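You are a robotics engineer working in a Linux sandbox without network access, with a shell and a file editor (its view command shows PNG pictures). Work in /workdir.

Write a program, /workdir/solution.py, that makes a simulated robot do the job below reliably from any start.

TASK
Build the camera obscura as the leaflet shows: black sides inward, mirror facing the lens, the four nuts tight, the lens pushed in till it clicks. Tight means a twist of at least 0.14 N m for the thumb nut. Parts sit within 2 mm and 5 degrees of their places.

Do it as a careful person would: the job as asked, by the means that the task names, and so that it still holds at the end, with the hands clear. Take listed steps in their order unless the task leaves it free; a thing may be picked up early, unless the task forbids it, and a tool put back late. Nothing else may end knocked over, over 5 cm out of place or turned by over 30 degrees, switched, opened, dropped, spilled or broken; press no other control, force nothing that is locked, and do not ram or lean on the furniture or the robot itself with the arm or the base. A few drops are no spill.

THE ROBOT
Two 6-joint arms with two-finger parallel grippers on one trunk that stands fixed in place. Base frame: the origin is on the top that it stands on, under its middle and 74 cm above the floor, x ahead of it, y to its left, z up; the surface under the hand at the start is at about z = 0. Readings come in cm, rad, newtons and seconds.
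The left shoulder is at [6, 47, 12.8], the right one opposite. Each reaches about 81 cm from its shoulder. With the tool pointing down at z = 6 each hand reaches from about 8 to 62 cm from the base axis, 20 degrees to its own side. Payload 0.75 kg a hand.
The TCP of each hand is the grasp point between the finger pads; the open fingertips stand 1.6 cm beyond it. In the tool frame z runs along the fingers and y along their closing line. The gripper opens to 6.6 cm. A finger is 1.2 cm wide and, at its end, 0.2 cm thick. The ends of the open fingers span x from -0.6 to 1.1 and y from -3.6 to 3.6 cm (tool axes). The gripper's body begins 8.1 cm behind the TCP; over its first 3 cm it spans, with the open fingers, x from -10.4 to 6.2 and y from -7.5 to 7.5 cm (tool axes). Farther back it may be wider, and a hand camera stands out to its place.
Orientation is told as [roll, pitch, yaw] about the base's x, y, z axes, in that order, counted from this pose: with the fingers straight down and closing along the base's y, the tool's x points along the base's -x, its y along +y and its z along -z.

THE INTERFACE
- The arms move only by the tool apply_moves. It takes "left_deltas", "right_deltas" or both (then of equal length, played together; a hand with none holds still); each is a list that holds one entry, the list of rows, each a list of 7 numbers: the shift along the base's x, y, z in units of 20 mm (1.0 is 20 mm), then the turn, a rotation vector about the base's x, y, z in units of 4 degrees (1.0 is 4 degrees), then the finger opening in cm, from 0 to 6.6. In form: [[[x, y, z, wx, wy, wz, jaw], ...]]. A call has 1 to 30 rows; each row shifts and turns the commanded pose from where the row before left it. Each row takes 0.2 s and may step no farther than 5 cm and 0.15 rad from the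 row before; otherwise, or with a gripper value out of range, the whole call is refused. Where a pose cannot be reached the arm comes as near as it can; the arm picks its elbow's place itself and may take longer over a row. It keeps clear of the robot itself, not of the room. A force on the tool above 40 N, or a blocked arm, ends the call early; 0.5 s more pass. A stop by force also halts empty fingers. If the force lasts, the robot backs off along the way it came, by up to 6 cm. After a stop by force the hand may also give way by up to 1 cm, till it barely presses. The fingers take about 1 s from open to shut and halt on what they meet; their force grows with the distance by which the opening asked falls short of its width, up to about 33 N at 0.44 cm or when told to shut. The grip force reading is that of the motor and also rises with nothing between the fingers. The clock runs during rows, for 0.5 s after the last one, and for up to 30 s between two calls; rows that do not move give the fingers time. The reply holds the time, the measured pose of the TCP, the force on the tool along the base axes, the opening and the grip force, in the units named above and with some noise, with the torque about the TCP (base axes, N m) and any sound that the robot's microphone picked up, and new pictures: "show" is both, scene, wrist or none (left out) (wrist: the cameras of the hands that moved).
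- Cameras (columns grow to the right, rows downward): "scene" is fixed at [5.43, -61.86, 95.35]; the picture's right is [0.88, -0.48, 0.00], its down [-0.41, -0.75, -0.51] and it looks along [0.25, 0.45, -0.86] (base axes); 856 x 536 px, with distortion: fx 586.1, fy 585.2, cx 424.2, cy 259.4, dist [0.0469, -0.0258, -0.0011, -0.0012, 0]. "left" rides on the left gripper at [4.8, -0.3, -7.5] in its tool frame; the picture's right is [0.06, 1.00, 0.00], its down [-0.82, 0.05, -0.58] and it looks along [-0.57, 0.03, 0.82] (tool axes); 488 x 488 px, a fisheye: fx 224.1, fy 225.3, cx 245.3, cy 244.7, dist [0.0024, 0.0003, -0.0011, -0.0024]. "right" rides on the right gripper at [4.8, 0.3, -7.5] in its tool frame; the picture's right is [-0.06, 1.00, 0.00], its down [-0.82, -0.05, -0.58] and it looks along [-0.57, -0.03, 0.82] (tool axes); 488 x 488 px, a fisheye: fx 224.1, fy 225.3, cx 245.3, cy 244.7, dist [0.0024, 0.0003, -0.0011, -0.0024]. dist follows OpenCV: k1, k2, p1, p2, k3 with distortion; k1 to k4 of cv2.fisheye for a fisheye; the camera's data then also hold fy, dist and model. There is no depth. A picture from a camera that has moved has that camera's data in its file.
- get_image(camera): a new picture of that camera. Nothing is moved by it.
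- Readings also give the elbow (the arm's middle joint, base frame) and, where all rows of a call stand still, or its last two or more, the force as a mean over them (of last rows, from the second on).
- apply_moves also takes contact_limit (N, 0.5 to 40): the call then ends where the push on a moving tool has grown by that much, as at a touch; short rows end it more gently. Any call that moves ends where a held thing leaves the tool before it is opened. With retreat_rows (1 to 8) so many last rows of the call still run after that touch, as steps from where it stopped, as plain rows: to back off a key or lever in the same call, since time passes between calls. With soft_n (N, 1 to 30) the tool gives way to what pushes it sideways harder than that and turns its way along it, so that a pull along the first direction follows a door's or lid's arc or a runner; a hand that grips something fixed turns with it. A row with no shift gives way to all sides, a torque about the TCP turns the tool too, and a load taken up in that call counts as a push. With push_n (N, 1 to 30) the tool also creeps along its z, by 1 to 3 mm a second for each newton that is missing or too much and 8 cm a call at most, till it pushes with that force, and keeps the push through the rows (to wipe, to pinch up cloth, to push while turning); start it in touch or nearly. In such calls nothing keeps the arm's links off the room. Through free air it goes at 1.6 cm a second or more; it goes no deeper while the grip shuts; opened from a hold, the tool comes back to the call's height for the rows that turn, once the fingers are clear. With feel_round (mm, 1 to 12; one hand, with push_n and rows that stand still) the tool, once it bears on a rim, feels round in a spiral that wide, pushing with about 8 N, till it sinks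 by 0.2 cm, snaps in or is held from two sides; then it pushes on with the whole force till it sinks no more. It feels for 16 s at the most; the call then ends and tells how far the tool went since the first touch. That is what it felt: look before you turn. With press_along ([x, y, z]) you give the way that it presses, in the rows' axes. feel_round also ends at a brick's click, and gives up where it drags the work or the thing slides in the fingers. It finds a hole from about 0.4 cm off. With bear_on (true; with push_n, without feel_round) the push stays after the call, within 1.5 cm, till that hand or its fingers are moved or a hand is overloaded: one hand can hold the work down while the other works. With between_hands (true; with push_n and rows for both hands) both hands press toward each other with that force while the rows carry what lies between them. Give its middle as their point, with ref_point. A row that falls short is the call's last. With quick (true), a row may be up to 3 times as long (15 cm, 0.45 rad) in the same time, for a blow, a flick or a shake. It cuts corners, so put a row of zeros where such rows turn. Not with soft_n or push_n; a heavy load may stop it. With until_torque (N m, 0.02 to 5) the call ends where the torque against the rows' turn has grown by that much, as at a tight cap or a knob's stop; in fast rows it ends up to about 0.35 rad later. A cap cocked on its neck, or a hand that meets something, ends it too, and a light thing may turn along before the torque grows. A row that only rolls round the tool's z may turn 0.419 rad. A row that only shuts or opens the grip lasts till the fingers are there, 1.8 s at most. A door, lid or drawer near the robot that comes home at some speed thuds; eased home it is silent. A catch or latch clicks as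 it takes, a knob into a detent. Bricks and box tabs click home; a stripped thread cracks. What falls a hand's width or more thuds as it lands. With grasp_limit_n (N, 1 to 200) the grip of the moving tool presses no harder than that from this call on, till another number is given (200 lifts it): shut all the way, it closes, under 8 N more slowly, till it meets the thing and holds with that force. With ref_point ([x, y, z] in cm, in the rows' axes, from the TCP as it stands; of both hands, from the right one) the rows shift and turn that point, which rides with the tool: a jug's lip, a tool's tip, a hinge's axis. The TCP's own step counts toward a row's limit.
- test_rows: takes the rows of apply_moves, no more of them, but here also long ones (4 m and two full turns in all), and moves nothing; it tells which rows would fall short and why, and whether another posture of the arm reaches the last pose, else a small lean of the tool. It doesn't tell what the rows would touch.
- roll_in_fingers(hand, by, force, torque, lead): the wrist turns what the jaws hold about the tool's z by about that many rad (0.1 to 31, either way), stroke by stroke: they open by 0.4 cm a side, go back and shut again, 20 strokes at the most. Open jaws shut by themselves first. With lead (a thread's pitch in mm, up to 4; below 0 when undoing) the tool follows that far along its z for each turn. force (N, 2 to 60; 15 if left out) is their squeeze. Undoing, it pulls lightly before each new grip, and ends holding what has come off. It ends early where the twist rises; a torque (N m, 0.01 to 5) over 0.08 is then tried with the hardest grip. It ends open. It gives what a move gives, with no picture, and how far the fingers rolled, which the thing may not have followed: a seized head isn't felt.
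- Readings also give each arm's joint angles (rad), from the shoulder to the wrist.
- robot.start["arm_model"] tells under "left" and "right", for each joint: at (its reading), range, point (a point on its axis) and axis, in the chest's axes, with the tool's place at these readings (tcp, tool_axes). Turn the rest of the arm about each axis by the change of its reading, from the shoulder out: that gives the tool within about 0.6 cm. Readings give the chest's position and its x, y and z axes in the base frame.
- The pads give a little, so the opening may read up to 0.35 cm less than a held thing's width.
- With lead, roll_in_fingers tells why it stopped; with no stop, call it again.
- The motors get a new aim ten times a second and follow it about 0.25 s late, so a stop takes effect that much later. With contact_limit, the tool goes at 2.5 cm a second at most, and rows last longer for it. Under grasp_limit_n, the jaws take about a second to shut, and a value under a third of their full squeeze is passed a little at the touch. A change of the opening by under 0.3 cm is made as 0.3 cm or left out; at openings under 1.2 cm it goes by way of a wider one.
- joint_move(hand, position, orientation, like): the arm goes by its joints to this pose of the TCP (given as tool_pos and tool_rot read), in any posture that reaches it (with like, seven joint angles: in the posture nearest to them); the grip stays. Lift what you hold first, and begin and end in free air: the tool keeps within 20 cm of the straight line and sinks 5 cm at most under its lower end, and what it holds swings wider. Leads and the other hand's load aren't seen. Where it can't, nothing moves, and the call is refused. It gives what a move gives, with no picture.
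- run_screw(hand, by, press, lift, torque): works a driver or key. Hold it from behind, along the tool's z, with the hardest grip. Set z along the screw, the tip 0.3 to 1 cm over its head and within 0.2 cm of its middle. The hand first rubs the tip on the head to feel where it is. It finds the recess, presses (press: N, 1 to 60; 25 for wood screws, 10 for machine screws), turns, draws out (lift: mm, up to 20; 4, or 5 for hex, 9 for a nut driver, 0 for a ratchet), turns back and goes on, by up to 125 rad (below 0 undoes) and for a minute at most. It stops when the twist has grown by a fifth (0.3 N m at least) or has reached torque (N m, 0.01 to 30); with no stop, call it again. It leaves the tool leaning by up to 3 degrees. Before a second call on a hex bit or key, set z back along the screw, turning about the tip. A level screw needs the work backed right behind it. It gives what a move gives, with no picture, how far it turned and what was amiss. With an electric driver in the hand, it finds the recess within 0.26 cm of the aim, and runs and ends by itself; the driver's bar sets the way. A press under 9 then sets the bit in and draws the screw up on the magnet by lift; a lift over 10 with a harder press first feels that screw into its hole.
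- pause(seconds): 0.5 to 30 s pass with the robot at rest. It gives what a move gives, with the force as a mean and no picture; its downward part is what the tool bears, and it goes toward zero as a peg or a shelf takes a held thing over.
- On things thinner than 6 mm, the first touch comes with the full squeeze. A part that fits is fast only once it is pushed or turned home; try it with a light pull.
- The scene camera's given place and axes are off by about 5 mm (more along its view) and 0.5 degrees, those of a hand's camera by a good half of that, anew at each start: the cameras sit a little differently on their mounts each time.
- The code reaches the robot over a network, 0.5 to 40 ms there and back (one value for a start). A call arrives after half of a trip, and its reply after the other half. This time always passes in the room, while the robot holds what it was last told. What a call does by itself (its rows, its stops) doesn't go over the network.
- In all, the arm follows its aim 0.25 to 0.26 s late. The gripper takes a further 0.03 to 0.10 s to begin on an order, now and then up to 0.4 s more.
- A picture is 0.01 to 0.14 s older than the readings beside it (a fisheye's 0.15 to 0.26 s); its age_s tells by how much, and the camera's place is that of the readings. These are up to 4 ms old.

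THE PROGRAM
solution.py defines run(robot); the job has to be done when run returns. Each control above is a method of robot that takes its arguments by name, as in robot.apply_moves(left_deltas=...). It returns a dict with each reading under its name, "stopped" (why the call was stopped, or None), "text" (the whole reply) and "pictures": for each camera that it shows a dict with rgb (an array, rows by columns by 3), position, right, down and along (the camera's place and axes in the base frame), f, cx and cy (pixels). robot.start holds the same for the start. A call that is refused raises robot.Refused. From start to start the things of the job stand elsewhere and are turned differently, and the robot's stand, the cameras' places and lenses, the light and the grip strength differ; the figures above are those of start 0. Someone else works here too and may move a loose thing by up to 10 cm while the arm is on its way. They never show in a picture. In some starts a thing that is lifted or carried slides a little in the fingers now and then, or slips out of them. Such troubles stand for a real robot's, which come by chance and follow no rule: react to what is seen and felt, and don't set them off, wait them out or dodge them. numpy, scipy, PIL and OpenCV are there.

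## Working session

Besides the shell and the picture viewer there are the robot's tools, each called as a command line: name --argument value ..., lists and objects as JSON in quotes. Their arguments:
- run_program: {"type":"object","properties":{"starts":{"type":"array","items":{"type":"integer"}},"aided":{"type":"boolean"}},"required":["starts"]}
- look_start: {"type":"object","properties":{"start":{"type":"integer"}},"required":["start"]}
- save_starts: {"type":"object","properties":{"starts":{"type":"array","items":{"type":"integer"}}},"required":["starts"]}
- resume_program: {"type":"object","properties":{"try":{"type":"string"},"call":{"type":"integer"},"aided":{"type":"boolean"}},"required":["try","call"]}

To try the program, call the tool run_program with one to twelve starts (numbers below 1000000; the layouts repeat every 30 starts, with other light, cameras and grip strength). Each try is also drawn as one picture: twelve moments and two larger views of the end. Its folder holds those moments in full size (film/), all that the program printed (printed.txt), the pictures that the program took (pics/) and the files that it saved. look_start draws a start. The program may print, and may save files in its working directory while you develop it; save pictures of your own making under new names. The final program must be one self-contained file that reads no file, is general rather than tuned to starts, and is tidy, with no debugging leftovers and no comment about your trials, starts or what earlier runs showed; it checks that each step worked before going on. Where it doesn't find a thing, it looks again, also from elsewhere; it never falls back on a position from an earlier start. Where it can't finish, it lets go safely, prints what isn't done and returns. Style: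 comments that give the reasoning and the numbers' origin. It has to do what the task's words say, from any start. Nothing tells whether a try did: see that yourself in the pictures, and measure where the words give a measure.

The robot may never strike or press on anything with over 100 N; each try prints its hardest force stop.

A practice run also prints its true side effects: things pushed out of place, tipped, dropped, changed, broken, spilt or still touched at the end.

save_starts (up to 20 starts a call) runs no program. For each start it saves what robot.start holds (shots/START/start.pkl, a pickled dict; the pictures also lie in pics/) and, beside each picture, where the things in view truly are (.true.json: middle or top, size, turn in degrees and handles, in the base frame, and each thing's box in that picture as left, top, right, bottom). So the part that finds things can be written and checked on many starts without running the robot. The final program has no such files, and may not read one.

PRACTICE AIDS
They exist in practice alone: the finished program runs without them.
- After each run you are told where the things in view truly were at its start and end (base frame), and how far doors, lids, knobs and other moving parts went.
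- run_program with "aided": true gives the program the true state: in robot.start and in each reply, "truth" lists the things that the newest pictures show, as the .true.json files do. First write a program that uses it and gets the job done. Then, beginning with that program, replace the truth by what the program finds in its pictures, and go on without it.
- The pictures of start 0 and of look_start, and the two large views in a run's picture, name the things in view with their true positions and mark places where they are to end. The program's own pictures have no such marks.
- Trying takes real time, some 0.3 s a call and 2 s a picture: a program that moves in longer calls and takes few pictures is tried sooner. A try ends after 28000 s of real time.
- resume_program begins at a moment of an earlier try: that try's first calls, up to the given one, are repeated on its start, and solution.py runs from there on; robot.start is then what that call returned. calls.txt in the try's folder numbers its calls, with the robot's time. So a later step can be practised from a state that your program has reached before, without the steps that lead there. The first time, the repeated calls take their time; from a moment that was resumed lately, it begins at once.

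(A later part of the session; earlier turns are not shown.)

```bash
cd /workdir; sed -n 345,680p src/i_hand.py
```

```text
            rig.send({arm: [arm.q]})
            print("   nut in tool", at(inv(arm.pose()), self.way(self.height)[:3, 3]), "tips %.2f" % (at(arm.pose(), (0, 0, TIP))[2] - DECK))  # dev
            rig.grip(arm, 0, grasp_limit_n=squeeze)
            if abs(arm.gap - HANDLING["nut"].width) < .13:
                return
        raise Lost(arm.load)

    def tighten(self):
        """Turns on in small steps with the hardest grip. True once the twist is enough, False if the nut still runs.

        The reading holds 0.02 N m of friction and scatters by 0.03, so four readings are averaged. The pads slip at about 0.2.
        """
        arm, twists = self.arm, []
        self.regrip(0, 200)
        for _ in range(14):
            self.roll(arm.aim[5] + .04, .015)
            twists.append(-arm.pose()[:3, 2] @ self.rig.reply[arm.name + "_wrist_torque"])
            if len(twists) >= 4 and not .045 < np.mean(twists[-4:]) < TIGHT + .05:
                break
        self.log += " T" + "".join(" %.0f" % (100 * t) for t in twists[-4:])  # dev
        self.rig.send({arm: [arm.q]})
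        return np.mean(twists[-4:]) > TIGHT + .02

    def wind(self, stroke):
        """One more stroke; true if the nut is then tight. A light grip gives way where the roll is a little off centre and
        so leaves the base in place; the last strokes are slower and firmer, so that the nut's landing is felt."""
        self.height = max(0, THREAD - PITCH * stroke * WOUND / np.pi)
        self.regrip(-WOUND, 6 if stroke < 5 else 12)
        if stroke < 5:
            self.roll(WOUND)
            return False
        self.log += " s%d" % stroke  # dev
        return (not self.roll(WOUND, .2, until_torque=.05) or stroke > 6) and self.tighten()

    def drive_home(self):
        """Stroke after stroke till the nut is tight. If that fails, it is left on its rod to be looked at anew."""
        arm, nut = self.arm, self.part
        arm.width = 0  # the fingers open and shut on it from now on
        try:
            tight = any(map(self.wind, range(16)))
        except Trouble:
            tight = False
        self.rig.grip(arm, 3.2, grasp_limit_n=200)
        if not tight:
            arm.load = None
            raise Lost(nut)

    def run(self):
        arm, gate = self.arm, self.gates[0]
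        self.hover(gate.level)
        if self.feel(gate, THREAD - .35) > THREAD + .15:
            self.feel(gate, THREAD - .4)
        if self.where()[0] < THREAD - .3:  # no rod has stopped it
            return False
        self.rig.send({arm: [arm.q + SHOULDER * arm.stick(arm.q)]})
        self.roll(WOUND, .3)
        self.rig.send({arm: [arm.q]})
        if not self.caught():
            self.roll(-WOUND, .3)
            return False
        self.drive_home()
        return True


class LevelInsertion(Insertion):
    """For the lens, which goes in level. The sticky shoulder would spoil its height, so it rests till the lens has entered."""
    NIMBLE = dict(joints=(0, 2, 3, 4, 5), weight=(.7, 1, 1, 1, 2, 2))

    def lowered(self, q, height):
        way = np.r_[self.seat.out @ self.T[:3, :3] * (height - self.where(q)[0]), 0, 0, 0]
        return q + self.rig.levers(self.arm, self.arm.hold, way, **self.NIMBLE)

    def stroke(self, ways, path):
        self.rig.stroke(self.arm, self.arm.hold, ways, path, **self.NIMBLE)

    def snapped(self):
        """The lens looks home before it is, so only the sound tells."""
        return self.rig.clicks > self.clicks

    def push(self, way):
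        """Pushes that way ever harder till the lens snaps in, and eases off again. The robot stops itself at 40 N."""
        arm, rig = self.arm, self.rig
        entry, start, inward = arm.pose(), self.where()[0], rig.base.T[:3, :3] @ -self.seat.out
        for force in range(6, 35, 4):
            if self.snapped() or self.where()[0] < -.9:
                break
            aim = arm.bearing(within_reach(arm, shift(*inward * (start - self.where()[0] + .1)) @ entry), arm.hold[:3, 3], force * way)
            done = rig.send({arm: np.linspace(arm.aim, aim, 4)[1:]}, 3)
            r = rig.reply  # dev
            print("push", force, "h %.2f" % self.where()[0], self.where()[1] * [10, 10, 10, 57, 57, 57], np.array(r[arm.name + "_wrist_force"]) @ rig.base.T[:3, :3], np.array(r[rig.other(arm).name + "_wrist_force"]) @ rig.base.T[:3, :3], [t and (t["centre"], t["yaw"], t["tilt"]) for t in (rig.truth("base", rig.base.middle), rig.truth("lens", self.way(0)[:3, 3]))], flush=True)  # dev
            self.log += " p%d %.2f %.0f" % (force, self.where()[0], (np.array(r[arm.name + "_wrist_force"]) @ rig.base.T[:3, :3])[0])  # dev
            if not done:
                break
        rig.send({arm: np.linspace(arm.aim, arm.q, 4)[1:]})

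    def snap_in(self):
        """Pushes the lens home while the other hand holds the build. False if no snap is heard."""
        rig, holder = self.rig, self.rig.other(self.arm)
        rig.send({self.arm: [self.arm.q]})
        held = rig.hold_down(holder)
        try:  # with no hand on the build, the lens has to bear down on it
            self.push(rig.base.T[:3, :3] @ -self.seat.out - [0, 0, .1 if held else .4])
        finally:
            if held:
                rig.send({holder: np.linspace(holder.aim, holder.q, 4)[1:]})
                rig.withdraw(holder, 0)
        return self.snapped()

    def drive_home(self):
        """For a lens that lies loose in its bore. If it does not snap in, it is left there to be looked at anew."""
        arm, rig = self.arm, self.rig
        rig.find_build(arm)
        rig.settle(arm, self.tool(.2), .1, PADS, 4)
        rig.grip(arm, 0)
        if abs(arm.gap - HANDLING["lens"].width) > .4 or not self.snap_in():
            rig.release(arm, HANDLING["lens"].opening)
            raise Lost(self.part)

    def run(self):
        return self.enter() and not self.snapped() and self.snap_in() or self.snapped()


METHODS = collections.defaultdict(lambda: Insertion, lens=LevelInsertion, nut=Screwing)


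class Hands(Watcher):
    def see_part(self, view, part, reaches):
        """Fits a part on the table to a close view. False if the plan no longer suits it; if it is gone, it is lost."""
        before, part.pivot, post = part.T, frame(axes=part.T[:3, :3].T), part.kind is KINDS["post"]
        turns = (0, 1, 2, 3) if post and not part.grooves.any() else (0,)
        fit = self.best_fit([view], part, [part.T @ about(2, quarters * QUARTER) for quarters in turns], NEARBY, reaches)
        if fit < .45:  # a shadow's edge may have drawn the fit aside
            level = part.T @ part.pivot
            fit = self.best_fit([view], part, [part.T, self.likeliest([view], part, level @ NUDGES @ inv(part.pivot), 5)], NEARBY, CLOSE)
        count, _, bare = Search([view], []).cover(part, view)
        print("   bare %.2f of %d" % (bare / (count + 1), count))  # dev
        if fit < .2 or bare > .5 * count + 20 and part.name not in ("screen", "mirror block"):
            raise Lost(part)
        if post:
            self.see_grooves(view, part)
        off = offset(before, part.T)
        return norm(off[:3]) < 1.2 and (norm(off[3:]) < .3 or len(HANDLING[part.name].twins) >= 12)

    def take(self, part, carry):
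        """True once the hand holds the part clear of its place; False if it lies otherwise than the plan had it."""
        arm, grasp, handling = carry.arm, carry.grasp, HANDLING[part.name]
        print("  take", part.name, arm.name, "cost %.1f lean %.0f" % (carry.cost, np.arccos(-grasp[2, 2]) / DEG), "relay" * (not carry.goal.seat))  # dev
        self.park(self.other(arm))
        arm.jaw, part.T = handling.opening, carry.start.T
        back = max(6, (part.T[2, 2] > .9) * (part.shape.high[2] + 1 - at(grasp, (0, 0, TIP))[2]))
        q = arm.angles(part.T @ grasp @ shift(z=-back))
        if not self.see_part(self.look_from(arm, q if strain(q) < np.inf else raised(within_reach(arm, part.T @ grasp), back)), part, FAR_OFF):
            return False
        self.settle(arm, part.T @ grasp @ shift(z=-3), .2)
        if not self.see_part(self.snap(arm), part, CLOSE):
            return False
        tool = part.T @ grasp
        self.settle(arm, tool, .1, PADS)
        if norm(offset(arm.pose(), tool)[:3]) > .6:
            raise Trouble("the hand does not get to the " + part.name)
        self.send({arm: [arm.q]}, 1, "wrist")  # aimed at where they are, the joints do not creep on while the fingers shut
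        if not self.see_part(self.view(arm), part, CLOSE[2:]):
            return False
        self.tell("at grasp", arm, tool)  # dev
        self.grip(arm, 0)
        self.tell("shut", arm, tool)  # dev
        width = handling.width * (np.abs(grasp[:2, 1]).sum() if part.name == "post" else 1)  # a post may be taken by its corners
        if abs(arm.gap - width + .1) > min(.3 + (width - handling.width) / 2, width / 3):
            self.grip(arm, handling.opening)
            raise Lost(part)
        # The fingers centre the part along their closing line; along the other two axes it lies as they met it.
        arm.load, arm.width, arm.hold = part, arm.gap, shift(*(inv(arm.pose()) @ tool)[:3, 3] * [1, 0, 1]) @ inv(grasp)
        self.things.remove(part)
        part.pivot = EYE
        if not self.on_base(part.T):
            part.home = Goal(part.T, carry.start.away, kind=part.kind)
        self.glide(arm, shift(*carry.start.away + [0, 0, 1]) @ arm.pose(), 1)
        return True

    def set_down(self, arm, goal):
        """Puts the held part on the table, or back into its stand."""
        part, tool = arm.load, goal.T @ inv(arm.hold)
        self.travel(arm, within_reach(arm, shift(*goal.away + [0, 0, .5]) @ tool))
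        self.settle(arm, shift(*goal.away - [0, 0, .8]) @ tool, .2, arm.hold[:3, 3], 3)
        if goal.kind.stand is STAND:  # shaken across, a panel finds its slot
            path = self.line(arm, shift(z=.3) @ tool, .07)
            self.stroke(arm, arm.hold, np.sin(np.arange(len(path)) * np.pi / 2)[:, None] * Y, path)
        self.glide(arm, shift(z=-.25) @ tool, .3, free=False)
        self.release(arm, min(arm.width + .45, OPEN))
        part.become(goal.kind, flat(*offset(goal.T, part.T)[:2], 0) @ goal.T)
        self.withdraw(arm, max(arm.jaw, HANDLING[part.name].opening))

    def put_aside(self, arm):
        """Puts the held part back where it came from or, if that is too awkward as it is now held, wherever it can."""
        part, grasp, goals = arm.load, inv(arm.hold), [arm.load.home]
        goal = self.easiest(part, arm, grasp, goals, HANDLING[part.name].loose)[1]
        if not goal:
            goals += self.empty_stands(part) if KINDS[part.name].stand is STAND else self.upright_spots(part, [(arm, grasp, 0)])
            goal = self.easiest(part, arm, grasp, goals, HANDLING[part.name].loose)[1]
        self.set_down(arm, goal or part.home)

    def lay_down(self, arm):
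        """The last resort: lowers the held part, tilted as it is, onto the freest bit of table and lets go."""
        choices, tool = [], arm.pose()
        low = shift(*-tool[:2, 3], -min(map(lowest, self.body(arm, arm.q)))) @ tool
        for x, y, yaw in itertools.product(range(5, 46, 5), range(-45, 46, 5), range(0, 360, 45)):
            T = flat(x, y, yaw * DEG) @ low
            if (cost := strain(q := arm.angles(shift(z=3) @ T))) < 3:
                choices.append((cost - clearance(self.body(arm, q), self.things + self.robot_parts(arm), 6), T))
        if choices:
            self.travel(arm, arm.angles(shift(z=3) @ cheapest(*choices)[1]))
            self.glide(arm, cheapest(*choices)[1], .5, free=False)
            self.release(arm, OPEN)
            self.withdraw(arm, OPEN)

    def release(self, arm, opening):
        self.send({arm: [arm.q]})  # else the hand would spring aside as the fingers part
        if arm.load:
            self.things.append(arm.load)
            arm.load.T, arm.load = arm.pose() @ arm.hold, None
        self.grip(arm, opening)

    def withdraw(self, arm, opening):
        """Opens the fingers and draws them back along their own line."""
        self.grip(arm, opening)
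        for far in (6, 4, 2):
            if strain(arm.angles(arm.pose() @ shift(z=-far))) < np.inf:
                return self.glide(arm, arm.pose() @ shift(z=-far))

    def insert(self, arm, seat, T):
        """Brings the held part into its seat; T is its frame on the base."""
        method = METHODS[seat.name]
        if method is not Screwing:  # a rolling hand needs all the room round it
            first = method(self, arm, seat, T, 0)
            self.travel(arm, within_reach(arm, first.tool(seat.depth + 2.5)))
            self.look_on(arm, within_reach(arm, first.tool(0)))
        for attempt in range(8):
            insertion = method(self, arm, seat, T, attempt)
            insertion.line_up()
            done = False  # dev
            try:
                if insertion.run():
                    done = True  # dev
                    return
            except Lost:
                raise
            except Trouble as trouble:
                print("Trying the", seat.name, "again:", trouble)
                self.say("TROUBLE within", trouble)  # dev
            finally:  # dev
                self.say(seat.name[:4], arm.name[0], "%.0f" % (np.arccos(-arm.pose()[2, 2]) / DEG), done, insertion.log, "h %.2f" % insertion.where()[0])  # dev
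            insertion.back_out()
        self.see_load(self.see_build(arm, FAR_OFF)[0])
        raise Trouble("the " + seat.name + " does not go into its seat")

    def hold_down(self, arm):
        """Presses on the top plate with shut fingers: left to itself, the build slides at about 18 N. False if this hand cannot."""
        for tool in self.footholds(arm):
            try:
                self.grip(arm, 0)
                self.travel(arm, arm.angles(shift(z=3) @ tool))
            except Trouble:
                continue
            self.settle(arm, shift(z=1) @ tool, .15, (0, 0, TIP), 4)
            self.glide(arm, shift(z=-.3) @ tool, .3, free=False)
            self.send({arm: np.linspace(arm.aim, arm.bearing(arm.q, (0, 0, TIP), self.base.T[:3, :3] @ [-3, 0, -18]), 5)[1:]}, 2)
            # The joints' friction keeps the push up while the motors ease off, which leaves room below the stop at 40 N.
            self.send({arm: [arm.q + (arm.aim - arm.q) * min(1, 20 / norm(self.reply[arm.name + "_wrist_force"]))]}, 1)
            self.tell("hold", arm, tool)  # dev
            return True
        return False

    def rattle(self, arm, size):
        """Shakes the loosened fingers sideways, so that the part between them finds its way down."""
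        beats, across = np.arange(1, 25)[:, None] * 2 * np.pi, arm.pose()[:3, 1]
        upright = inv(arm.pose()) @ flat(*arm.pose()[:2, 3], np.arctan2(across[1], across[0]), arm.pose()[2, 3])
        self.stroke(arm, upright, size * (np.sin(beats / 6) * X + .8 * np.sin(beats / 8) * Y))

    def seated(self, arm, part, seat, T, slack=1):
        """Whether the released part is seen to be home. It may also rest on a rim, all round or with one edge."""
        views, _ = self.see_build(arm, CLOSE)
        half = part.shape.high[:2] - part.shape.middle[:2]
        tilted = [shift(z=.1 * half[k]) @ about(1 - k, angle) for k in (0, 1) for angle in (.1, -.1) if half.min() > 2]
        for _ in range(2):
            frames = [self.base.T @ shift(*seat.out * height) @ T @ tilt for height, tilt in [(0, EYE), (.4, EYE)] + [(0, tilt) for tilt in tilted]]
            fit = self.best_fit(views, part, frames, ASTRAY, CLOSE)
            if fit > .4:
                break
            part.T = self.base.T @ shift(*seat.out * .2) @ T  # the hand may see too little of the build without it
            self.fit_build(views, FAR_OFF, part)
        self.record("seated", views)  # dev
        off = offset(T @ shift(*part.shape.middle), inv(self.base.T) @ part.T @ shift(*part.shape.middle))
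        self.check(part, T, fit, off)  # dev
        if fit < .15:
            raise Lost(part)
        return off[:3] @ seat.out < .2 * slack and norm(off[3:5]) < 4 * DEG * slack

    def let_go(self, arm, part, seat, T):
        """Releases the part in its seat. True if it is seen to be home, also once the hand has left it."""
        handling = HANDLING[part.name]
        fast = seat.name in ("nut", "lens")  # these have been felt or heard to be home
        self.release(arm, max(handling.width + .35, arm.jaw))
        try:
            for size in () if fast else (1, 1.2, 1.4, 1, 1.6):
                if self.seated(arm, part, seat, T):
                    break
                self.rattle(arm, size)
        finally:
            self.withdraw(arm, handling.loose)
        if fast:
            part.T = self.base.T @ T
            self.find_build(arm, part)
        return fast or self.seated(arm, part, seat, T, 1.3) and not (seat.name == "post" and self.see_grooves(self.view(arm), part))

    def carry_out(self, part, carry):
        """Takes the part and puts it down at the goal, or fits it there. Gives the seat if it is then home in one."""
        arm, seat = carry.arm, carry.goal.seat
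        self.grudges[arm, carry.grasp.tobytes()] += 1.5
        if self.take(part, carry):
            if seat:
                T = min(seat.frames, key=lambda T: norm(offset(self.base.T @ T, carry.goal.T)[3:]))
                self.insert(arm, seat, T)
                return self.secure(part, seat, T) if self.let_go(arm, part, seat, T) else None
            self.set_down(arm, carry.goal)
            self.say("relay", part.name[:4], arm.name[0], part.middle.round())  # dev
        self.grudges[arm, carry.grasp.tobytes()] -= 1.5
        return None

    def secure(self, part, seat, T):
        part.become(KINDS[part.name], self.base.T @ T)
        self.built.append(part)
        return seat
```

```bash
cd /workdir; cat src/e_find.py; cat src/g_survey.py
```

```text
from d_vision import *

# ---------------------------------------------------------------- finding things

CELL = .5  # the search grid, cm
EDGE = ANY + 1
# How well what is seen (columns: table, wood, brass, black, pale, an edge) suits what is expected (rows).
SUITS = np.array([[1, 0, 0, 0, .6, 0], [0, 1, .5, .5, 0, 0], [0, .4, 1, .2, 0, 0], [0, .3, .1, 1, 0, 0], [.4, 0, 0, 0, 1, 0],
                  [0, 1, .5, 1, 0, 0], [.7, .6, .8, .7, .8, 0], [0, 0, 0, 0, 0, 1]], np.float32)
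ON_TABLE = np.array([3, 3, .03, .002, .002, .5])  # how far a thing on the table may shift and turn in a fit
IN_STAND = np.array([3, 3, .05, .03, .004, .5])  # a panel can lean in its slot


def ramp(value, low, high):
    return np.clip((value - low) / (high - low), 0, 1)


def stuff_seen(view):
    """For each pixel, how much it looks like table, wood, brass, black, pale glass and an edge."""
    def hues(colour):
        return np.log(colour[..., 0] / colour[..., 1]), np.log(colour[..., 1] / colour[..., 2]), colour[..., 1]

    colour = (cv2.GaussianBlur(view.rgb.astype(np.float32), (0, 0), .6) + 4) / (view.white + 4)
    # The lamps differ in colour, so the table's own tint is followed across the picture.
    red, yellow, light = hues(colour[::8, ::8])
    plain = ((np.abs(red) < .1) & (np.abs(yellow) < .2) & (light > .6)).astype(np.float32)
    tint = (cv2.GaussianBlur(colour[::8, ::8] * plain[..., None], (0, 0), 6) + .01) / (cv2.GaussianBlur(plain, (0, 0), 6) + .01)[..., None]
    red, yellow, light = hues(colour / cv2.resize(tint, colour.shape[:2]))
    brass = ramp(yellow - red, .08, .25) * ramp(yellow, .15, .3)
    wood = ramp(red, .08, .18) * (1 - brass)
    black = ramp(light, .48, .33) * (1 - brass - wood)
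    pale = ramp(yellow, -.04, -.1) * ramp(light, .7, .85) * (1 - brass - wood)
    edge = ramp(cv2.morphologyEx(np.log(light), cv2.MORPH_GRADIENT, np.ones((5, 5))), .12, .4)
    return np.stack([1 - wood - brass - black - pale, wood, brass, black, pale, edge], -1)


def apart(a, b):
    return norm(a.middle - b.middle) > (5 if a.name == b.name == "stand" else 1.5) and clearance([a], [b], 0) > -.3


class Search:
    """Finds things in a few views. What is found, or known beforehand, is left out of later searches."""

    def __init__(self, views, known):
        self.views, self.known, self.doubts = views, [], []
        self.stuff = {view: (stuff_seen(view) * 255).astype(np.uint8) for view in views}
        self.rays = {view: view.rays(COARSE).astype(np.float32) for view in views}
        self.unexplained = {view: view.shows(COARSE) for view in views}
        for view in views:
            self.hide(view, [view.hand, *view.robot])
        self.add(*known)

    def hide(self, view, things):
        covered = (cast(things, view.eye, self.rays[view])[3] >= 0).reshape(163, 163).astype(np.uint8)
        self.unexplained[view] &= cv2.dilate(covered, np.ones((3, 3))).ravel() == 0

    def add(self, *things):
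        self.known += things
        for view in self.views:
            self.hide(view, things)

    def layer(self, xs, ys, z):
        """For each stuff, how well the points at this height suit it, over all views that see them."""
        points = np.stack(np.broadcast_arrays(xs[None], ys[:, None], z), -1).astype(np.float32)
        total = np.tile(np.float32([.12, .03, .03, .03, .03, .03]), (*points.shape[:2], 1))
        for view in self.views:
            near = (30 / norm(points - view.eye)) ** 2
            some = near > .25
            pixels = np.clip(view.project(points[some]) + .5, 0, 487).astype(int)
            weight = near[some] * self.unexplained[view][pixels[:, 1] // 3 * 163 + pixels[:, 0] // 3] / 255
            total[some] += self.stuff[view][pixels[:, 1], pixels[:, 0]] * weight[:, None]
        return (total / total[..., :5].sum(2, keepdims=True)) @ SUITS.T

    def table(self):
        """The middle and the half sizes of the table, whose two ends lie otherwise from start to start."""
        ys = np.arange(50., 80)
        ends = [side * ys[np.argmax(np.r_[np.median(self.layer(np.arange(15., 50), side * ys, 0)[..., TABLE], 1)[:-1] < .5, True])] for side in (1, -1)]
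        return (TABLE_MIDDLE, np.mean(ends)), (TABLE_HALF, np.ptp(ends) / 2 - 2)

    def guesses(self, kind, middle, half, count):
        """The likeliest places and turns for a thing of this kind in that rectangle, from slices through its shape."""
        pad = kind.pad
        xs, ys = [np.arange(-int(h / CELL) - pad, int(h / CELL) + pad + 1) * CELL + m for m, h in zip(middle, half)]
        score = np.zeros((len(kind.yaws), len(ys), len(xs)), np.float32)
        for z, stencils in kind.stencils.items():
            suits = cv2.split(self.layer(xs, ys, z))
            for number, stuff, stencil in stencils:
                score[number] += cv2.filter2D(suits[stuff], -1, stencil)
        score, found = score[:, pad:-pad, pad:-pad], []
        for _ in range(count):
            k, j, i = np.unravel_index(score.argmax(), score.shape)
            found.append((score[k, j, i], flat(xs[pad + i], ys[pad + j], kind.yaws[k])))
            score[np.abs(wrap(kind.yaws - kind.yaws[k])) < .4, max(j - 4, 0):j + 5, max(i - 4, 0):i + 5] = 0
        return found

    def cover(self, thing, view):
        """Over the unexplained pixels that the thing would cover: their number, how they suit it, and how the table."""
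        _, _, stuff, which = cast([thing], view.eye, self.rays[view])
        some = (which == 0) & self.unexplained[view]
        x, y = COARSE[some].astype(int).T
        seen = self.stuff[view][y, x] / 255
        return np.array([some.sum(), (seen * SUITS[stuff[some]]).sum(), seen[:, TABLE].sum()])

    def judge(self, part):
        """Fits a guess to the edges in its best views. Gives how well it then suits them (0 to 1), and how much it explains."""
        covers = {view: self.cover(part, view)[0] for view in self.views if norm(part.middle - view.eye) < 55}
        views = [view for view in sorted(covers, key=covers.get)[-6:] if covers[view] > 8]
        edges = adjust(views, {part: part.kind.play}, self.known + part.support(), (6, 4, 2.5, 1.5))
        count, suited, bare = sum([self.cover(part, view) for view in views], np.array([1, 0, 0]))
        part.marks = agreement(edges), suited / count  # dev
        return (2 * agreement(edges) + suited / count) / 3, suited - bare

    def find(self, kinds, tipped, least):
        """One part for each entry of kinds, as far as they earn at least that mark. Kinds that look alike compete for what is seen."""
        judged, found, wanted = [], [], [kind.name for kind in kinds]
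        poses = [pose for kind in dict.fromkeys(kinds) for pose in [kind] + TIPPED[kind.name] * tipped]
        for kind in poses:
            for score, T in self.guesses(kind, *self.table, kind.tries * wanted.count(kind.name) + 2):
                parts = [Part(kind, T @ about(2, turned) @ kind.rest) for turned in kind.turns if score > .45]
                judged += [(*self.judge(part), part) for part in parts]
                for part in parts: part.score = score  # dev
        for mark, _, part in sorted(judged, key=lambda entry: -entry[0] * (entry[1] if len(poses) > 1 else 1)):
            whole = [part, *part.support()]
            if part.name in wanted and all(apart(thing, other) for thing in whole for other in self.known):
                if mark > least:
                    found.append(part)
                    wanted.remove(part.name)
                    self.add(*whole)
                else:
                    self.doubts.append((mark, part))
        self.judged = judged  # dev
        return found

    def riddles(self, kinds, fixed, visited):
        """Places that are worth a closer look: the best doubtful guesses for these kinds, and those that look least like bare table."""
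        xs, ys = [np.arange(m - h + 2, m + h - 2, CELL) for m, h in zip(*self.table)]
        points = np.stack(np.broadcast_arrays(xs[None], ys[:, None], .7), -1)
        odd = self.layer(xs, ys, .7) @ (np.eye(EDGE + 1)[EDGE] - np.eye(EDGE + 1)[TABLE]) + 1
        for thing in self.known + fixed:
            odd[thing.shape.distance(at(inv(thing.T), points.reshape(-1, 3))).reshape(odd.shape) < 1.5] = 0
        names = {kind.name for kind in kinds}
        odd, found = cv2.GaussianBlur(odd, (0, 0), 1.5), []
        for mark, part in self.doubts:
            odd += mark * (part.name in names) * (norm(points[..., :2] - part.middle[:2]) < .5)
        for _ in range(min(len(kinds), 3) + 1):
            for point in visited + found:
                odd[norm(points[..., :2] - point[:2]) < 7] = 0
            found.append(points[np.unravel_index(odd.argmax(), odd.shape)] + [0, 0, 2])
        return found


class Part(Thing):
    def __init__(self, kind, T):
        super().__init__(kind.shape, T, kind.name)
        self.become(kind, T)
        self.grooves = np.zeros(4)  # of a post: the evidence so far for each quarter turn

    def become(self, kind, T):
        """It now lies at T, in the pose of that kind."""
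        self.kind, self.T, self.pivot = kind, T, frame(axes=kind.rest[:3, :3].T)

    def support(self):
        """The stand or cradle that it comes in."""
        return [Thing(self.kind.stand, flat(*self.T[:2, 3], yaw_of(self.T)), "stand")] if self.kind.stand else []


class Kind:
    """A kind of part in one pose: its shape, the heights at which slices tell it best, and the turn after which these look the same.

    turns are those that only its edges or faces tell apart; height is where it rests in its stand.
    """

    def __init__(self, name, shape, slices, period=360, turns=(0,), count=1, stand=None, height=0, play=ON_TABLE, tries=4,
                 edges=False, tipped=None):
        self.name, self.shape, self.slices, self.turns, self.count = name, shape, slices, np.multiply(turns, DEG), count
        self.stand, self.rest, self.play, self.tries, self.edges = stand, shift(z=height), play, tries, edges
        if tipped is not None:
            self.rest = shift(*-at(tipped, shape.middle)[:2], -lowest(Thing(shape, tipped))) @ tipped
        self.yaws = np.arange(0, period, min(30, 5 * max(1, round(12 / shape.radius)))) * DEG
        self.pad = int((norm(at(self.rest, shape.skin)[:, :2]).max() + 2.2) / CELL)

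    def stencils(self):
        """For each slice, turn and stuff: where that stuff belongs. The part, its upper edges and the table round it count alike."""
        grid = np.stack(np.meshgrid(*[np.arange(-self.pad, self.pad + 1) * CELL] * 2), -1).reshape(-1, 2)
        wires = self.shape.skin[self.shape.distance(self.shape.skin + .1 * self.rest[2, :3]) > .03]
        stencils = {z: [] for z in self.slices}
        for number, yaw in enumerate(self.yaws):
            masks = []
            for z in self.slices:
                points = at(inv(about(2, yaw) @ self.rest), np.c_[grid, np.full(len(grid), z)])
                distance, stuff = np.full(len(grid), np.inf), np.full(len(grid), -1)
                for solid in self.shape.solids:
                    gap = solid.distance(points)
                    distance, stuff = np.minimum(distance, gap), np.where(gap < .1, np.ravel(solid.stuff)[0], stuff)
                stuff[(distance > .6) & (distance < 1.7)] = TABLE
                if self.edges:
                    stuff[norm(points[:, None] - wires).min(1) < .36] = EDGE
                masks += [(z, one, stuff == one) for one in np.unique(stuff[stuff >= 0])]
            groups = [one if one in (TABLE, EDGE) else WOOD for _, one, _ in masks]
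            for (z, one, mask), group in zip(masks, groups):
                total = len(set(groups)) * sum(other.sum() for (_, _, other), its in zip(masks, groups) if its == group)
                stencils[z].append((number, one, (mask / total).reshape(2 * self.pad + 1, -1).astype(np.float32)))
        return stencils


PANELS = dict(period=180, turns=(0, 180), stand=STAND, height=.8, play=IN_STAND, tries=3, edges=True)
KINDS = {kind.name: kind for kind in (
    Kind("base", BASE, (FLOOR,)),
    Kind("top plate", PLATE, (.75,), period=180, turns=(0, 180), tries=2),
    Kind("side panel", SIDE, (7.3, 8.35), count=2, **PANELS),
    Kind("lens board", BOARD, (7.3, 8.35), **PANELS),
    Kind("end panel", END, (7.3, 8.35), **PANELS),
    Kind("hood", HOOD, (1.8, 4.8)),
    Kind("mirror block", MIRROR, (.85, 2.6, 4.4, 6.1), tries=6, edges=True),
    Kind("lens", LENS, (2.55, 3.55), stand=CRADLE, height=2.55, play=np.array([3, 3, .05, .001, .005, .5]), tries=8),
    Kind("screen", SCREEN, (.75, 1.35), period=90, edges=True),
    Kind("post", POST, (2, 7.5), period=90, count=4),
    Kind("nut", NUT, (.8,), period=1, count=4, tries=2))}
QUARTER = np.pi / 2
# The other poses in which a part can lie on the table, once it has fallen or been put down.
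TIPPED = {name: [] for name in KINDS} | {
    "post": [Kind("post", POST, (2.1,), 180, (0, 180), tipped=about(1, QUARTER) @ about(2, roll)) for roll in (0, 2 * QUARTER)],
    "mirror block": [Kind("mirror block", MIRROR, slices, edges=True, tipped=tipped) for slices, tipped in (
        ((2.7, 5.3), about(0, QUARTER)), ((2.7, 5.3), about(0, -QUARTER)), ((.85, 2.6, 4.4), about(1, QUARTER)),
        ((.85, 2.2, 3.6), about(1, -135.5 * DEG)))],
    "nut": [Kind("nut", NUT, (1, 1.6), 180, tipped=about(1, -QUARTER))],
    "lens": [Kind("lens", LENS, (1.9, 2.9), tries=8, tipped=about(1, 1.5 * DEG)),
             Kind("lens", LENS, (2, 4.6), 1, tipped=about(1, -QUARTER)), Kind("lens", LENS, (2, 3.4), 1, tipped=about(1, QUARTER))]}
PRINT = Kind("leaflet", DRAWINGS, DRAWN_AT)
PRINT.yaws = np.arange(-20, 21, 2) * DEG  # it faces the robot
# Large, clear things are sought first; each line's kinds are sought together.
FAMILIES = [["base"], ["top plate"], ["hood"], ["lens"], ["post"], ["side panel", "lens board", "end panel"], ["screen"], ["mirror block"], ["nut"]]
TABLE_MIDDLE, TABLE_HALF = 32, 39.5  # along x, from its near edge to the wall


def sight_base(view):
    """The base as this one picture shows it, in the camera's own axes, however wrongly that is placed; or None."""
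    kind = KINDS["base"]
    # Within about 40 degrees of straight down, the camera's unknown tilt hardly changes how the base looks.
    score, T = Search([view], []).guesses(kind, view.eye[:2], (26, 26), 1)[0]
    fits = []
    for half_turn in (EYE, about(2, np.pi)) if score > .66 else ():
        base = Part(kind, T @ half_turn)
        edges = adjust([view], {base: np.array([2, 2, 2, .08, .08, .1])}, [], (12, 9, 6, 4, 2.5, 1.5))
        if edges and edges[0].strong.sum() > 200 and agreement(edges) > .55:
            fits.append((agreement(edges), inv(view.T) @ base.T))
    return max(fits, key=lambda fit: fit[0], default=(0, None))[1]


def calibrate(views, sightings):
    """Finds the arms' errors that make all sightings of the base agree, and gives the base."""
    def alike(A, B):
        return norm(offset(A, B)[:3]) < 7 and norm(offset(A, B)[3:]) < 15 * DEG

    frames = [view.T @ T for view, T in sightings.items()]
    usual = max(frames, key=lambda A: sum(alike(A, B) for B in frames))
    base = Part(KINDS["base"], flat(*usual[:2, 3], yaw_of(usual)))
    good = [view for view, T in zip(sightings, frames) if alike(T, usual)]
    for view in good:  # each camera starts where it sees the base rightly; the fit shares that out among the joints
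        view.slack = untwist(twist(view.slack) @ inv(view.T) @ base.T @ inv(sightings[view]))
        view.place()
    adjust(good, {base: ON_TABLE}, [], (6, 4, 3, 2, 1.5), calibrate=True)
    for view in views:
        view.place()
    return base
from f_rig import *

# ---------------------------------------------------------------- the survey

# Where the left hand looks from at first (the right one mirrors it): x, y, z, then yaw and two leans in degrees.
# All lie above the parts and short of the leaflet. The turns vary widely so that each joint's error shows.
SWEEP = [(4, 22, 24, -20, 0, 0), (17, 11, 24, -110, 0, 10), (26, -1, 24, -60, -20, 0), (35, 5, 24, 20, -10, 18),
         (33, 14, 21, -120, 10, -15), (41, 25, 24, -80, 0, -15), (28, 26, 27, -20, -10, 10), (16, 24, 24, 30, 5, -10),
         (24, 35, 24, -15, -5, 0), (36, 41, 23, -60, -10, -10), (31, 54, 25, 30, 10, 5)]
FAR = [(55, 27), (52, 52)]  # looked at once the leaflet's place is known


class Surveyor(Rig):
    def sweep_views(self, extra):
        """One hand sweeps outward while the other sweeps inward."""
        def posture(arm, x, y, z, yaw, pitch, roll):
            return arm.angles(flat(x, arm.side * y, arm.side * (yaw + extra) * DEG, z) @ DOWN @ about(1, pitch * DEG) @ about(0, arm.side * roll * DEG))

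        self.park(self.right)
        views = []
        for places in zip(SWEEP, SWEEP[::-1]):
            self.follow({arm: self.sweep(arm, [arm.q, posture(arm, *place)]) for arm, place in zip(self.arms, places)}, still=2, show="wrist")
            views += [self.view(arm) for arm in self.arms]
        return views

    def find_base(self):
        """Finds the base and the leaflet, and with the base a first calibration of the arms. Gives all views taken."""
        def sight(views):
            return {view: seen for view in views for seen in [sight_base(view)] if seen is not None}

        for extra in (0, 35):
            views = self.sweep_views(extra)
            for arm in self.arms:
                centre_camera(arm, [view for view in views if view.arm is arm])
            sightings = sight(views)
            if sightings:
                break
        else:
            raise Stuck("the base is nowhere to be seen")
        self.base = calibrate(views, sightings)
        self.things = [self.base, *self.find_furnishings(views)]
        for arm in (self.right, self.left):
            self.park(self.other(arm))
            for roll in np.array([130, 60, -60, -130, 0]) * DEG * np.sign(arm.q[5]):
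                if sum(view.arm is arm for view in sightings) < 6:
                    more = self.look_at(arm, at(self.base.T, (0, 0, 2)), 28, roll)
                    views += more
                    sightings.update(sight(more))
            for x, y in FAR:
                views += self.look_at(arm, np.array([x, arm.side * y, 0]), 30)
        self.base = calibrate(views, sightings)
        self.things = [self.base, *self.find_furnishings(views)]
        return views

    def find_furnishings(self, views):
        """The leaflet, and the table's corner with the crock."""
        search = Search(views, [self.base])
        (_, middle), (_, half) = search.table
        return Thing(LEAFLET, search.guesses(PRINT, (53, 0), (18, 40), 1)[0][1], "leaflet"), Thing(CORNER, shift(y=middle + half + 2), "crock")

    def parts(self, name=None):
        return [thing for thing in self.things if isinstance(thing, Part) and name in (None, thing.name)]

    def missing(self, names):
        return [KINDS[name] for name in names for _ in range(KINDS[name].count - len(self.parts(name)))]

    def seek(self, views, calibrate=False):
        """Finds the parts that are missing. What the views leave unexplained is looked at again, from nearer and from other
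        sides, and after each round of looks a poorer likeness will do."""
        lacking, looks, visited, self.floor = None, 0, [], ROD_TOP
        while lacking != []:
            search = Search(views, self.things)
            tipped = not calibrate or lacking is not None
            found = [part for family in FAMILIES for part in search.find(self.missing(family), tipped, .55 - .05 * looks)]
            self.things = search.known
            lacking = self.missing(KINDS)
            if calibrate:
                loose = {part: part.kind.play for part in self.parts()}
                adjust(views, loose, [thing for thing in self.things if thing not in loose], (4, 3, 2, 1.5), calibrate=True)
            print("seek", looks, len(views), "missing", [kind.name[:6] for kind in lacking], [(p.name, p.middle.round(), p.marks) for p in found if looks])  # dev
            if lacking and not found:  # otherwise the better calibration may be enough
                if looks == 4:
                    raise Stuck("not found: " + ", ".join(kind.name for kind in lacking))
                looks += 1
                for point in search.riddles(lacking, self.fixed, visited):
                    views = views + self.look_round(point, 22, np.array([-90, 10]) + 40 * looks)
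                    visited.append(point)
        self.floor = 0

    def look_round(self, point, distance, rolls):
        """Views of that point from the nearer hand."""
        arm = self.left if point[1] > 0 else self.right
        self.park(self.other(arm))
        return [view for roll in rolls for view in self.look_at(arm, point, distance, roll * DEG)]
```

```bash
cd /workdir; cat src/d_vision.py; grep -n "SIDE\b\|BOARD\b\|^END\|def panel\|def sheet" -A4 src/c_shapes.py | head -70; cat dev/t41.py
```

```text
from c_shapes import *

# ---------------------------------------------------------------- pictures

COARSE = np.stack(np.meshgrid(*[np.arange(1., 488, 3)] * 2), -1).reshape(-1, 2)  # every third pixel


def cast(things, eye, rays):
    """What each ray meets first: its distance, the normal and stuff there, and which thing (-1: the table)."""
    depth, normals = np.full(len(rays), np.inf), np.tile([0, 0, 1.], (len(rays), 1))
    stuff, which = np.full(len(rays), TABLE), np.full(len(rays), -1)
    for number, thing in enumerate(things):
        way = thing.middle - eye
        slack = way @ way - thing.shape.radius ** 2
        some = np.nonzero(rays @ way > np.sqrt(slack))[0] if slack > 0 else np.arange(len(rays))
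        if len(some):
            axes = thing.T[:3, :3]
            local_eye, local_rays = (eye - thing.T[:3, 3]) @ axes, rays[some] @ axes
            for solid in thing.shape.solids:
                distance, normal, kind = solid.hit(local_eye, local_rays)
                nearer = distance < depth[some]
                met = some[nearer]
                depth[met], normals[met], stuff[met], which[met] = distance[nearer], normal[nearer] @ axes.T, kind[nearer], number
    return depth, normals, stuff, which


class View:
    """A hand camera's picture, placed by the arm's readings."""
    RIM = 240  # the fisheye's circle, in pixels

    def __init__(self, arm, picture, robot=()):
        self.arm, self.q, self.gap, self.slack, self.robot = arm, arm.q, arm.gap, np.zeros(6), robot
        self.focal, self.centre = np.array([picture["f"], picture["fy"]]), np.array([picture["cx"], picture["cy"]])
        self.bend, self.rgb = np.r_[picture["dist"][::-1], 1], picture["rgb"]
        # The table is the brightest large thing in sight; all colours are taken relative to it.
        some = self.rgb[:260:4, ::4].reshape(-1, 3).astype(np.float32)
        self.white = np.median(some[some.sum(1) >= np.percentile(some.sum(1), 70)], 0)
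        self.fingers = Shape(*sum(fingers(self.gap), []), RAIL)
        self.place()

    def place(self):
        self.tool = self.arm.pose(self.q)
        self.T = self.tool @ self.arm.mount @ twist(self.slack)
        self.eye, self.hand = self.T[:3, 3], Thing(self.fingers, self.T @ inv(self.arm.mount))

    def pixels(self, points):
        """Of points in the camera's own axes."""
        radius = np.hypot(points[..., 0], points[..., 1]) + 1e-9
        angle = np.arctan2(radius, points[..., 2])
        return points[..., :2] * (angle * np.polyval(self.bend, np.minimum(angle ** 2, 2)) / radius)[..., None] * self.focal + self.centre

    def project(self, points):
        return self.pixels(at(inv(self.T), points))

    def rays(self, pixels):
        plain = (pixels - self.centre) / self.focal
        angle = radius = norm(plain) + 1e-9
        for _ in range(2):
            angle = radius / np.polyval(self.bend, np.minimum(angle ** 2, 2))
        return np.c_[plain * (np.sin(angle) / radius)[:, None], np.cos(angle)] @ self.T[:3, :3].T

    def shows(self, pixels):
        return norm(pixels - 243.5) < self.RIM

    def slopes(self):
        """How fast the colour changes along the rows and the columns, as a share of the brightness, so that black on black shows."""
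        colour = cv2.GaussianBlur(self.rgb / self.white, (0, 0), .9)
        return [np.gradient(colour, axis=axis) / (colour.mean(2, keepdims=True) + .15) for axis in (1, 0)]

    def places(self, points, frames):
        """The pixels of a thing's points, for each of these frames of it."""
        to_camera = inv(self.T) @ frames
        points = points @ to_camera[:, :3, :3].transpose(0, 2, 1) + to_camera[:, None, :3, 3]
        return self.pixels(points.astype(np.float32)).astype(np.float32)

    def scene(self, thing, others):
        return [thing, *[other for other in others if other is not thing], self.hand, *self.robot]

    def clutter(self, thing, others, frames):
        """For each of these frames of the thing: how many points of its plain faces, one in 36 pixels, would lie on an edge of the picture."""
        rays = self.rays(COARSE)
        depth, normals, stuff, which = cast(self.scene(thing, others), self.eye, rays)
        own = (which == 0) & (stuff != ANY) & self.shows(COARSE)
        surface = np.c_[own * (2 + 2 * stuff), np.minimum(depth, 99) / 1.5, normals / .6].astype(np.float32).reshape(163, 163, -1)
        even = np.max([cv2.morphologyEx(layer, cv2.MORPH_GRADIENT, np.ones((3, 3))) for layer in cv2.split(surface)], 0) < 1
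        some = own & even.ravel() & (COARSE % 6 == 1).all(1)
        if not some.any():
            return 0
        steep = np.square(self.slopes()).sum((0, 3))
        edges = cv2.GaussianBlur(steep / (steep + .12 ** 2), (0, 0), 1.2)
        return cv2.remap(edges, self.places(at(inv(thing.T), self.eye + rays[some] * depth[some, None]), frames), None, cv2.INTER_LINEAR).sum(1)

    def edges(self, thing, others, step=3.):
        """Points on the thing's visible edges, with the change of colour expected across each."""
        to_camera = inv(self.T) @ thing.T
        middle = at(to_camera, thing.shape.middle)
        if np.arccos(middle[2] / norm(middle)) - thing.shape.radius / norm(middle) > 1.1:
            return None
        eye = at(inv(thing.T), self.eye)
        lines = np.vstack([solid.outline(eye) for solid in thing.shape.solids])
        ends = self.pixels(at(to_camera, lines))
        points, ways = spread(lines, norm(ends[:, 1] - ends[:, 0]), step)
        pixels = self.pixels(at(to_camera, points))
        points, ways, pixels = [a[self.shows(pixels)] for a in (points, ways, pixels)]
        if len(points) < 8:
            return None
        across = unit(self.pixels(at(to_camera, points + .01 * ways)) - pixels)[:, ::-1] * [-1, 1]
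        # Rays half a pixel to either side of each point tell what lies there, a third whether it is hidden.
        sight = at(thing.T, points) - self.eye
        rays = np.vstack([self.rays(pixels - across / 2), self.rays(pixels + across / 2), unit(sight)])
        depth, normals, stuff, which = [a.reshape(3, len(points), *a.shape[1:]) for a in cast(self.scene(thing, others), self.eye, rays)]
        met = np.minimum(depth, 1e3)[..., None] * rays.reshape(3, -1, 3)
        crease = ((normals[0] * normals[1]).sum(1) < .8) | (np.abs(((met[0] - met[1]) * normals[0]).sum(1)) > .1)
        seen = (depth[2] > norm(sight) - .05) & (which[:2] == 0).any(0) & (crease | (stuff[0] != stuff[1]))
        seen &= ~((which[:2] > 0) & (depth[:2] < norm(sight) - 1)).any(0)
        colour = TINT[stuff] * (.75 + .25 * normals[..., 2:])
        change = (colour[1] - colour[0]) * (stuff[:2] != ANY).all(0)[:, None]
        return Edges(self, thing, points[seen], across[seen], change[seen]) if seen.sum() >= 8 else None


class Edges:
    """Points on a thing's edges in one view, and where the picture really has them."""

    def __init__(self, view, thing, points, across, change):
        self.view, self.thing, self.points, self.across, self.change = view, thing, points, across, change
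        self.strong = norm(change) > .2

    def in_camera(self):
        return at(inv(self.view.T) @ self.thing.T, self.points)

    def match(self, reach):
        """Looks across each edge, so many pixels far, for the expected change of colour."""
        pixels, steps = self.view.pixels(self.in_camera()), np.arange(-reach - 1.5, reach + 1.51, .5)
        line = pixels[:, None] + steps[:, None] * self.across[:, None]
        strip = (line[:, None] + np.array([-1, 0, 1])[:, None, None] * (self.across[:, ::-1] * [1, -1])[:, None, None])
        colours = cv2.remap(self.view.rgb, strip.reshape(len(line), -1, 2).astype(np.float32), None, cv2.INTER_LINEAR)
        glare = colours[..., 0].max(1) > 245  # there a top face may be as bright as the table, or brighter
        colours = colours.reshape(len(line), 3, -1, 3).mean(1) / self.view.white
        slope, steps = colours[:, 3:] - colours[:, :-3], (steps[3:] + steps[:-3]) / 2
        answer = np.where(self.strong[:, None], (slope * unit(self.change)[:, None]).sum(2), norm(slope))
        answer = np.where(glare[:, None], np.maximum(answer, .7 * norm(slope)), answer)
        inner, half = answer[:, 1:-1], np.maximum(np.where(glare, .15, .35) * norm(self.change), .08)
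        peaks = (inner >= answer[:, :-2]) & (inner > answer[:, 2:]) & (inner > .03)
        belief = np.where(peaks, inner / (np.abs(inner) + half[:, None]), 0)
        best, rows = (belief * np.exp(-.72 * (steps[1:-1] / reach) ** 2)).argmax(1), np.arange(len(line))
        a, b, c = [answer[rows, best + k] for k in range(3)]
        self.goal = (pixels * self.across).sum(1) + steps[best + 1] + .25 * (a - c) / np.minimum(a - 2 * b + c, -1e-6)
        self.belief = belief[rows, best]
        self.weight = self.belief * np.where(self.strong, 1, .4)

    def votes(self, frames):
        """For each of these frames of the thing: how many of the points would then lie on an edge of the picture."""
        pixels = self.view.places(self.points, frames)
        slope = sum(cv2.remap(slopes, pixels, None, cv2.INTER_LINEAR) * self.across[:, k, None] for k, slopes in enumerate(self.view.slopes()))
        answer = np.maximum((slope * unit(self.change)).sum(2) * self.strong, .6 * norm(slope))
        return (answer ** 2 / (answer ** 2 + .05 ** 2)).sum(1)

    def misses(self):
        return self.goal - (self.view.pixels(self.in_camera()) * self.across).sum(1)

    def equations(self, scale):
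        """Normal equations for a shift and turn of the camera; points far off count little."""
        points = self.in_camera()
        level = (self.view.pixels(points + 1e-4 * np.r_[np.zeros((1, 3)), np.eye(3)][:, None]) * self.across).sum(2)
        slope, miss = (level[1:] - level[0]).T / 1e-4, self.goal - level[0]
        J = -np.c_[slope, np.cross(points, slope)]
        weighted = J.T * (self.weight / (1 + (miss / scale) ** 2))
        return weighted @ J, weighted @ miss

    def agreement(self):
        """For each point, from 0 to 1: how clearly the picture has an edge just there."""
        return np.minimum(self.belief / .45, 1) * np.exp(-.5 * (self.misses() / .8) ** 2)


def carried(T):
    """Takes a shift and turn in frame T's axes to the axes that T is given in."""
    axes = T[:3, :3]
    return np.block([[axes, np.cross(T[:3, 3], axes.T).T], [np.zeros((3, 3)), axes]])


# How far one picture's camera may lie from where the calibrated arm puts it (cm, rad).
CAMERA_SLACK = np.repeat([.06, .15 * DEG], 3)


def adjust(views, loose, others, reaches, calibrate=False, shaky={}):
    """Moves things till their edges lie on the pictures' edges, searching ever less far.

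    loose maps each thing to how far it may shift and turn along the axes of its pivot, shaky does the same for
    cameras. With calibrate, the arms' errors are found too. Gives the edges as last matched.
    """
    arms = list(dict.fromkeys(view.arm for view in views)) if calibrate else []
    shaky = dict.fromkeys(views, CAMERA_SLACK) if calibrate else shaky
    sizes = {**loose, **dict.fromkeys(arms, ERROR_SIZE), **shaky}
    ends = np.cumsum([len(size) for size in sizes.values()])
    index = {key: np.arange(end - len(sizes[key]), end) for key, end in zip(sizes, ends)}
    stiffness, guess = 1 / np.square(np.concatenate(list(sizes.values()))), {thing: thing.T for thing in loose}
    owner = {member: thing for thing in loose for member in thing.members}
    x = np.concatenate([np.zeros(6 * len(loose)), *[arm.error for arm in arms], *[view.slack for view in shaky]])
    for number, reach in enumerate(reaches):
        if number % 2 == 0:
            found = [view.edges(member, [*owner, *others]) for view in views for member in owner]
            found = [edges for edges in found if edges]
            levers = {view: np.array([untwist(inv(view.tool @ view.arm.mount) @ view.arm.pose(view.q, view.arm.error + nudge)
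                                              @ view.arm.mount) for nudge in 1e-5 * np.eye(len(ERROR_SIZE))]).T / 1e-5
                      for view in views if calibrate}
        for edges in found:
            edges.match(reach)
        for scale in np.maximum(reach * np.array([.6, .3, .15]), .5):
            H, g = np.diag(stiffness), -stiffness * x
            for edges in found:
                view, thing, (A, b) = edges.view, owner[edges.thing], edges.equations(scale)
                M, where = -carried(inv(view.T) @ thing.T @ thing.pivot), index[thing]
                if calibrate:
                    M, where = np.c_[M, levers[view]], np.r_[where, index[view.arm]]
                if view in shaky:
                    M, where = np.c_[M, np.eye(6)], np.r_[where, index[view]]
                H[np.ix_(where, where)] += M.T @ A @ M
                g[where] += M.T @ b
            x = x + np.linalg.solve(H, g)
            for thing in loose:
                thing.put(guess[thing] @ thing.pivot @ twist(x[index[thing]]) @ inv(thing.pivot))
            for arm in arms:
                arm.error = x[index[arm]]
            for view in shaky:
                view.slack = x[index[view]]
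                view.place()
    return found


def agreement(found):
    """The share of the clear edges that the pictures confirm."""
    marks = np.concatenate([[0], *[edges.agreement()[edges.strong] for edges in found]])
    return marks.sum() / (len(marks) + 4)


def centre_camera(arm, views):
    """The camera sits a few millimetres off its given place; the fingers in its pictures tell by how much."""
    corrections = []
    for view in views:
        blades = fingers(view.gap)[0]
        for blade in blades:
            blade.lines = blade.lines[[4, 5, 8, 10]]  # the tip's and the two long edges that are sharp
        model, view.hand = Thing(Shape(*blades), view.tool), Thing(Shape(RAIL), view.tool)
        fit = agreement(adjust([view], {model: np.repeat([.3, .003], 3)}, [], (14, 10, 6, 4, 2, 1.5)))
        corrections.append((fit, untwist(inv(model.T) @ view.tool)))
    best = sorted(corrections, key=lambda pair: -pair[0])[:5]
    arm.mount = twist(np.median([six for _, six in best], 0)) @ arm.mount
    for view in views:
        view.place()
159:def panel(half):
160-    return box(half, .2, (0, PANEL_HEIGHT), WOOD, face=((0, 1, 0), BLACK))
161-
162-
163-# The kit's parts, measured in close pictures. Each has z = 0 at its underside. The base's -x is the lens end.
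--
173:SIDE, END = Shape(panel(6.55)), Shape(panel(3.65))
174:BOARD = Shape(panel(3.65), Rod((BORE, 0), 1.8, -1.2, -.2, BRASS, "y"), Rod((BORE, 0), 1.53, -1.205, .205, ANY, "y"))
175-PLATE = Shape(*[box(x, y, (0, .8), WOOD) for x, y in (
176-    ((-8.3, -.6), 5.4), ((4.6, 8.3), 5.4), ((-.6, 4.6), (2.6, 5.4)), ((-.6, 4.6), (-5.4, -2.6)))],
177-    *fence(WINDOW, 2.98, 3.23, (.8, 1.32), BRASS), Rod((KNOB, 0), .88, 1.4, 2.75, BRASS),
178-    *[Rod(place, .3, .75, .805, HOLE) for place in RODS])
from harness import *
from j_job import *
import json,u,dv
class J(Job,Debug): pass
def views_of(run,job,last=999):
    views=[]; m0={}
    for f in sorted(glob.glob(f'/workdir/runs/{run}/pics/*.json')):
        n,name=os.path.basename(f)[:-5].split('_')
        if name=='scene' or int(n)>last: continue
        d=json.load(open(f)); arm=getattr(job,name)
        C=frame(d['position'],np.stack([d[k] for k in('right','down','along')],1))
        if name not in m0:
            s=pickle.load(open('/workdir/shots/0/start.pkl','rb')); m0[name]=Arm(name,s).mount
        q=joint_angles(shift(*-arm.shoulder)@twist(untwist(C))@inv(m0[name]))
        arm.q,arm.gap=q,6.6; d['rgb']=cv2.imread(f[:-4]+'png')[...,::-1].copy()
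        views.append(View(arm,d,job.fixed+arm_parts(arm,q)[:1])); views[-1].n=int(n)
    return views
if __name__=='__main__':
    job=load('/workdir/runs/058_start12/fail.pkl',None,J); views=views_of('058_start12',job)
    s=Search(views,job.things)
    for name,near in(('screen',(-1.8,-32.6)),('nut',(8.3,-9.7))):
        k=KINDS[name]
        print(name,[(round(float(a),2),T[:2,3].round()) for a,T in s.guesses(k,TABLE_MIDDLE,TABLE_HALF,8)])
        g=s.guesses(k,near,(3,3),1)[0]; p=Part(k,g[1]); print(g[0],s.judge(p),p.marks,p.T[:2,3])
        vs=sorted(views,key=lambda v:-s.cover(p,v)[0])[:4]
        print([(v.n,s.cover(p,v).round()) for v in vs])
        u.save(f'/workdir/{name[0]}.png',u.grid([dv.overlay(v,[p],[],size=300) for v in vs],4))
    print([(t.name,t.middle.round()) for t in job.things if t.name=='nut'])
    cv2.imwrite('/workdir/a.png',np.vstack([cv2.imread('/workdir/s.png'),cv2.imread('/workdir/n.png')]))
    s=Search(views[:31],job.things); t=time.time()
    print([(p.name,p.middle.round(),p.marks) for f in (['screen'],['nut']) for p in s.find(job.missing(f),True,.55)],time.time()-t)
    print(s.riddles(job.missing(KINDS),job.fixed,[]))
    cv2.imwrite('/workdir/b.png',cv2.resize(np.hstack([s.floor*255,(s.layer(*[np.arange(-100.,101)]*2,0)[...,0]*255).astype(np.uint8)]),None,fx=2,fy=2))
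```

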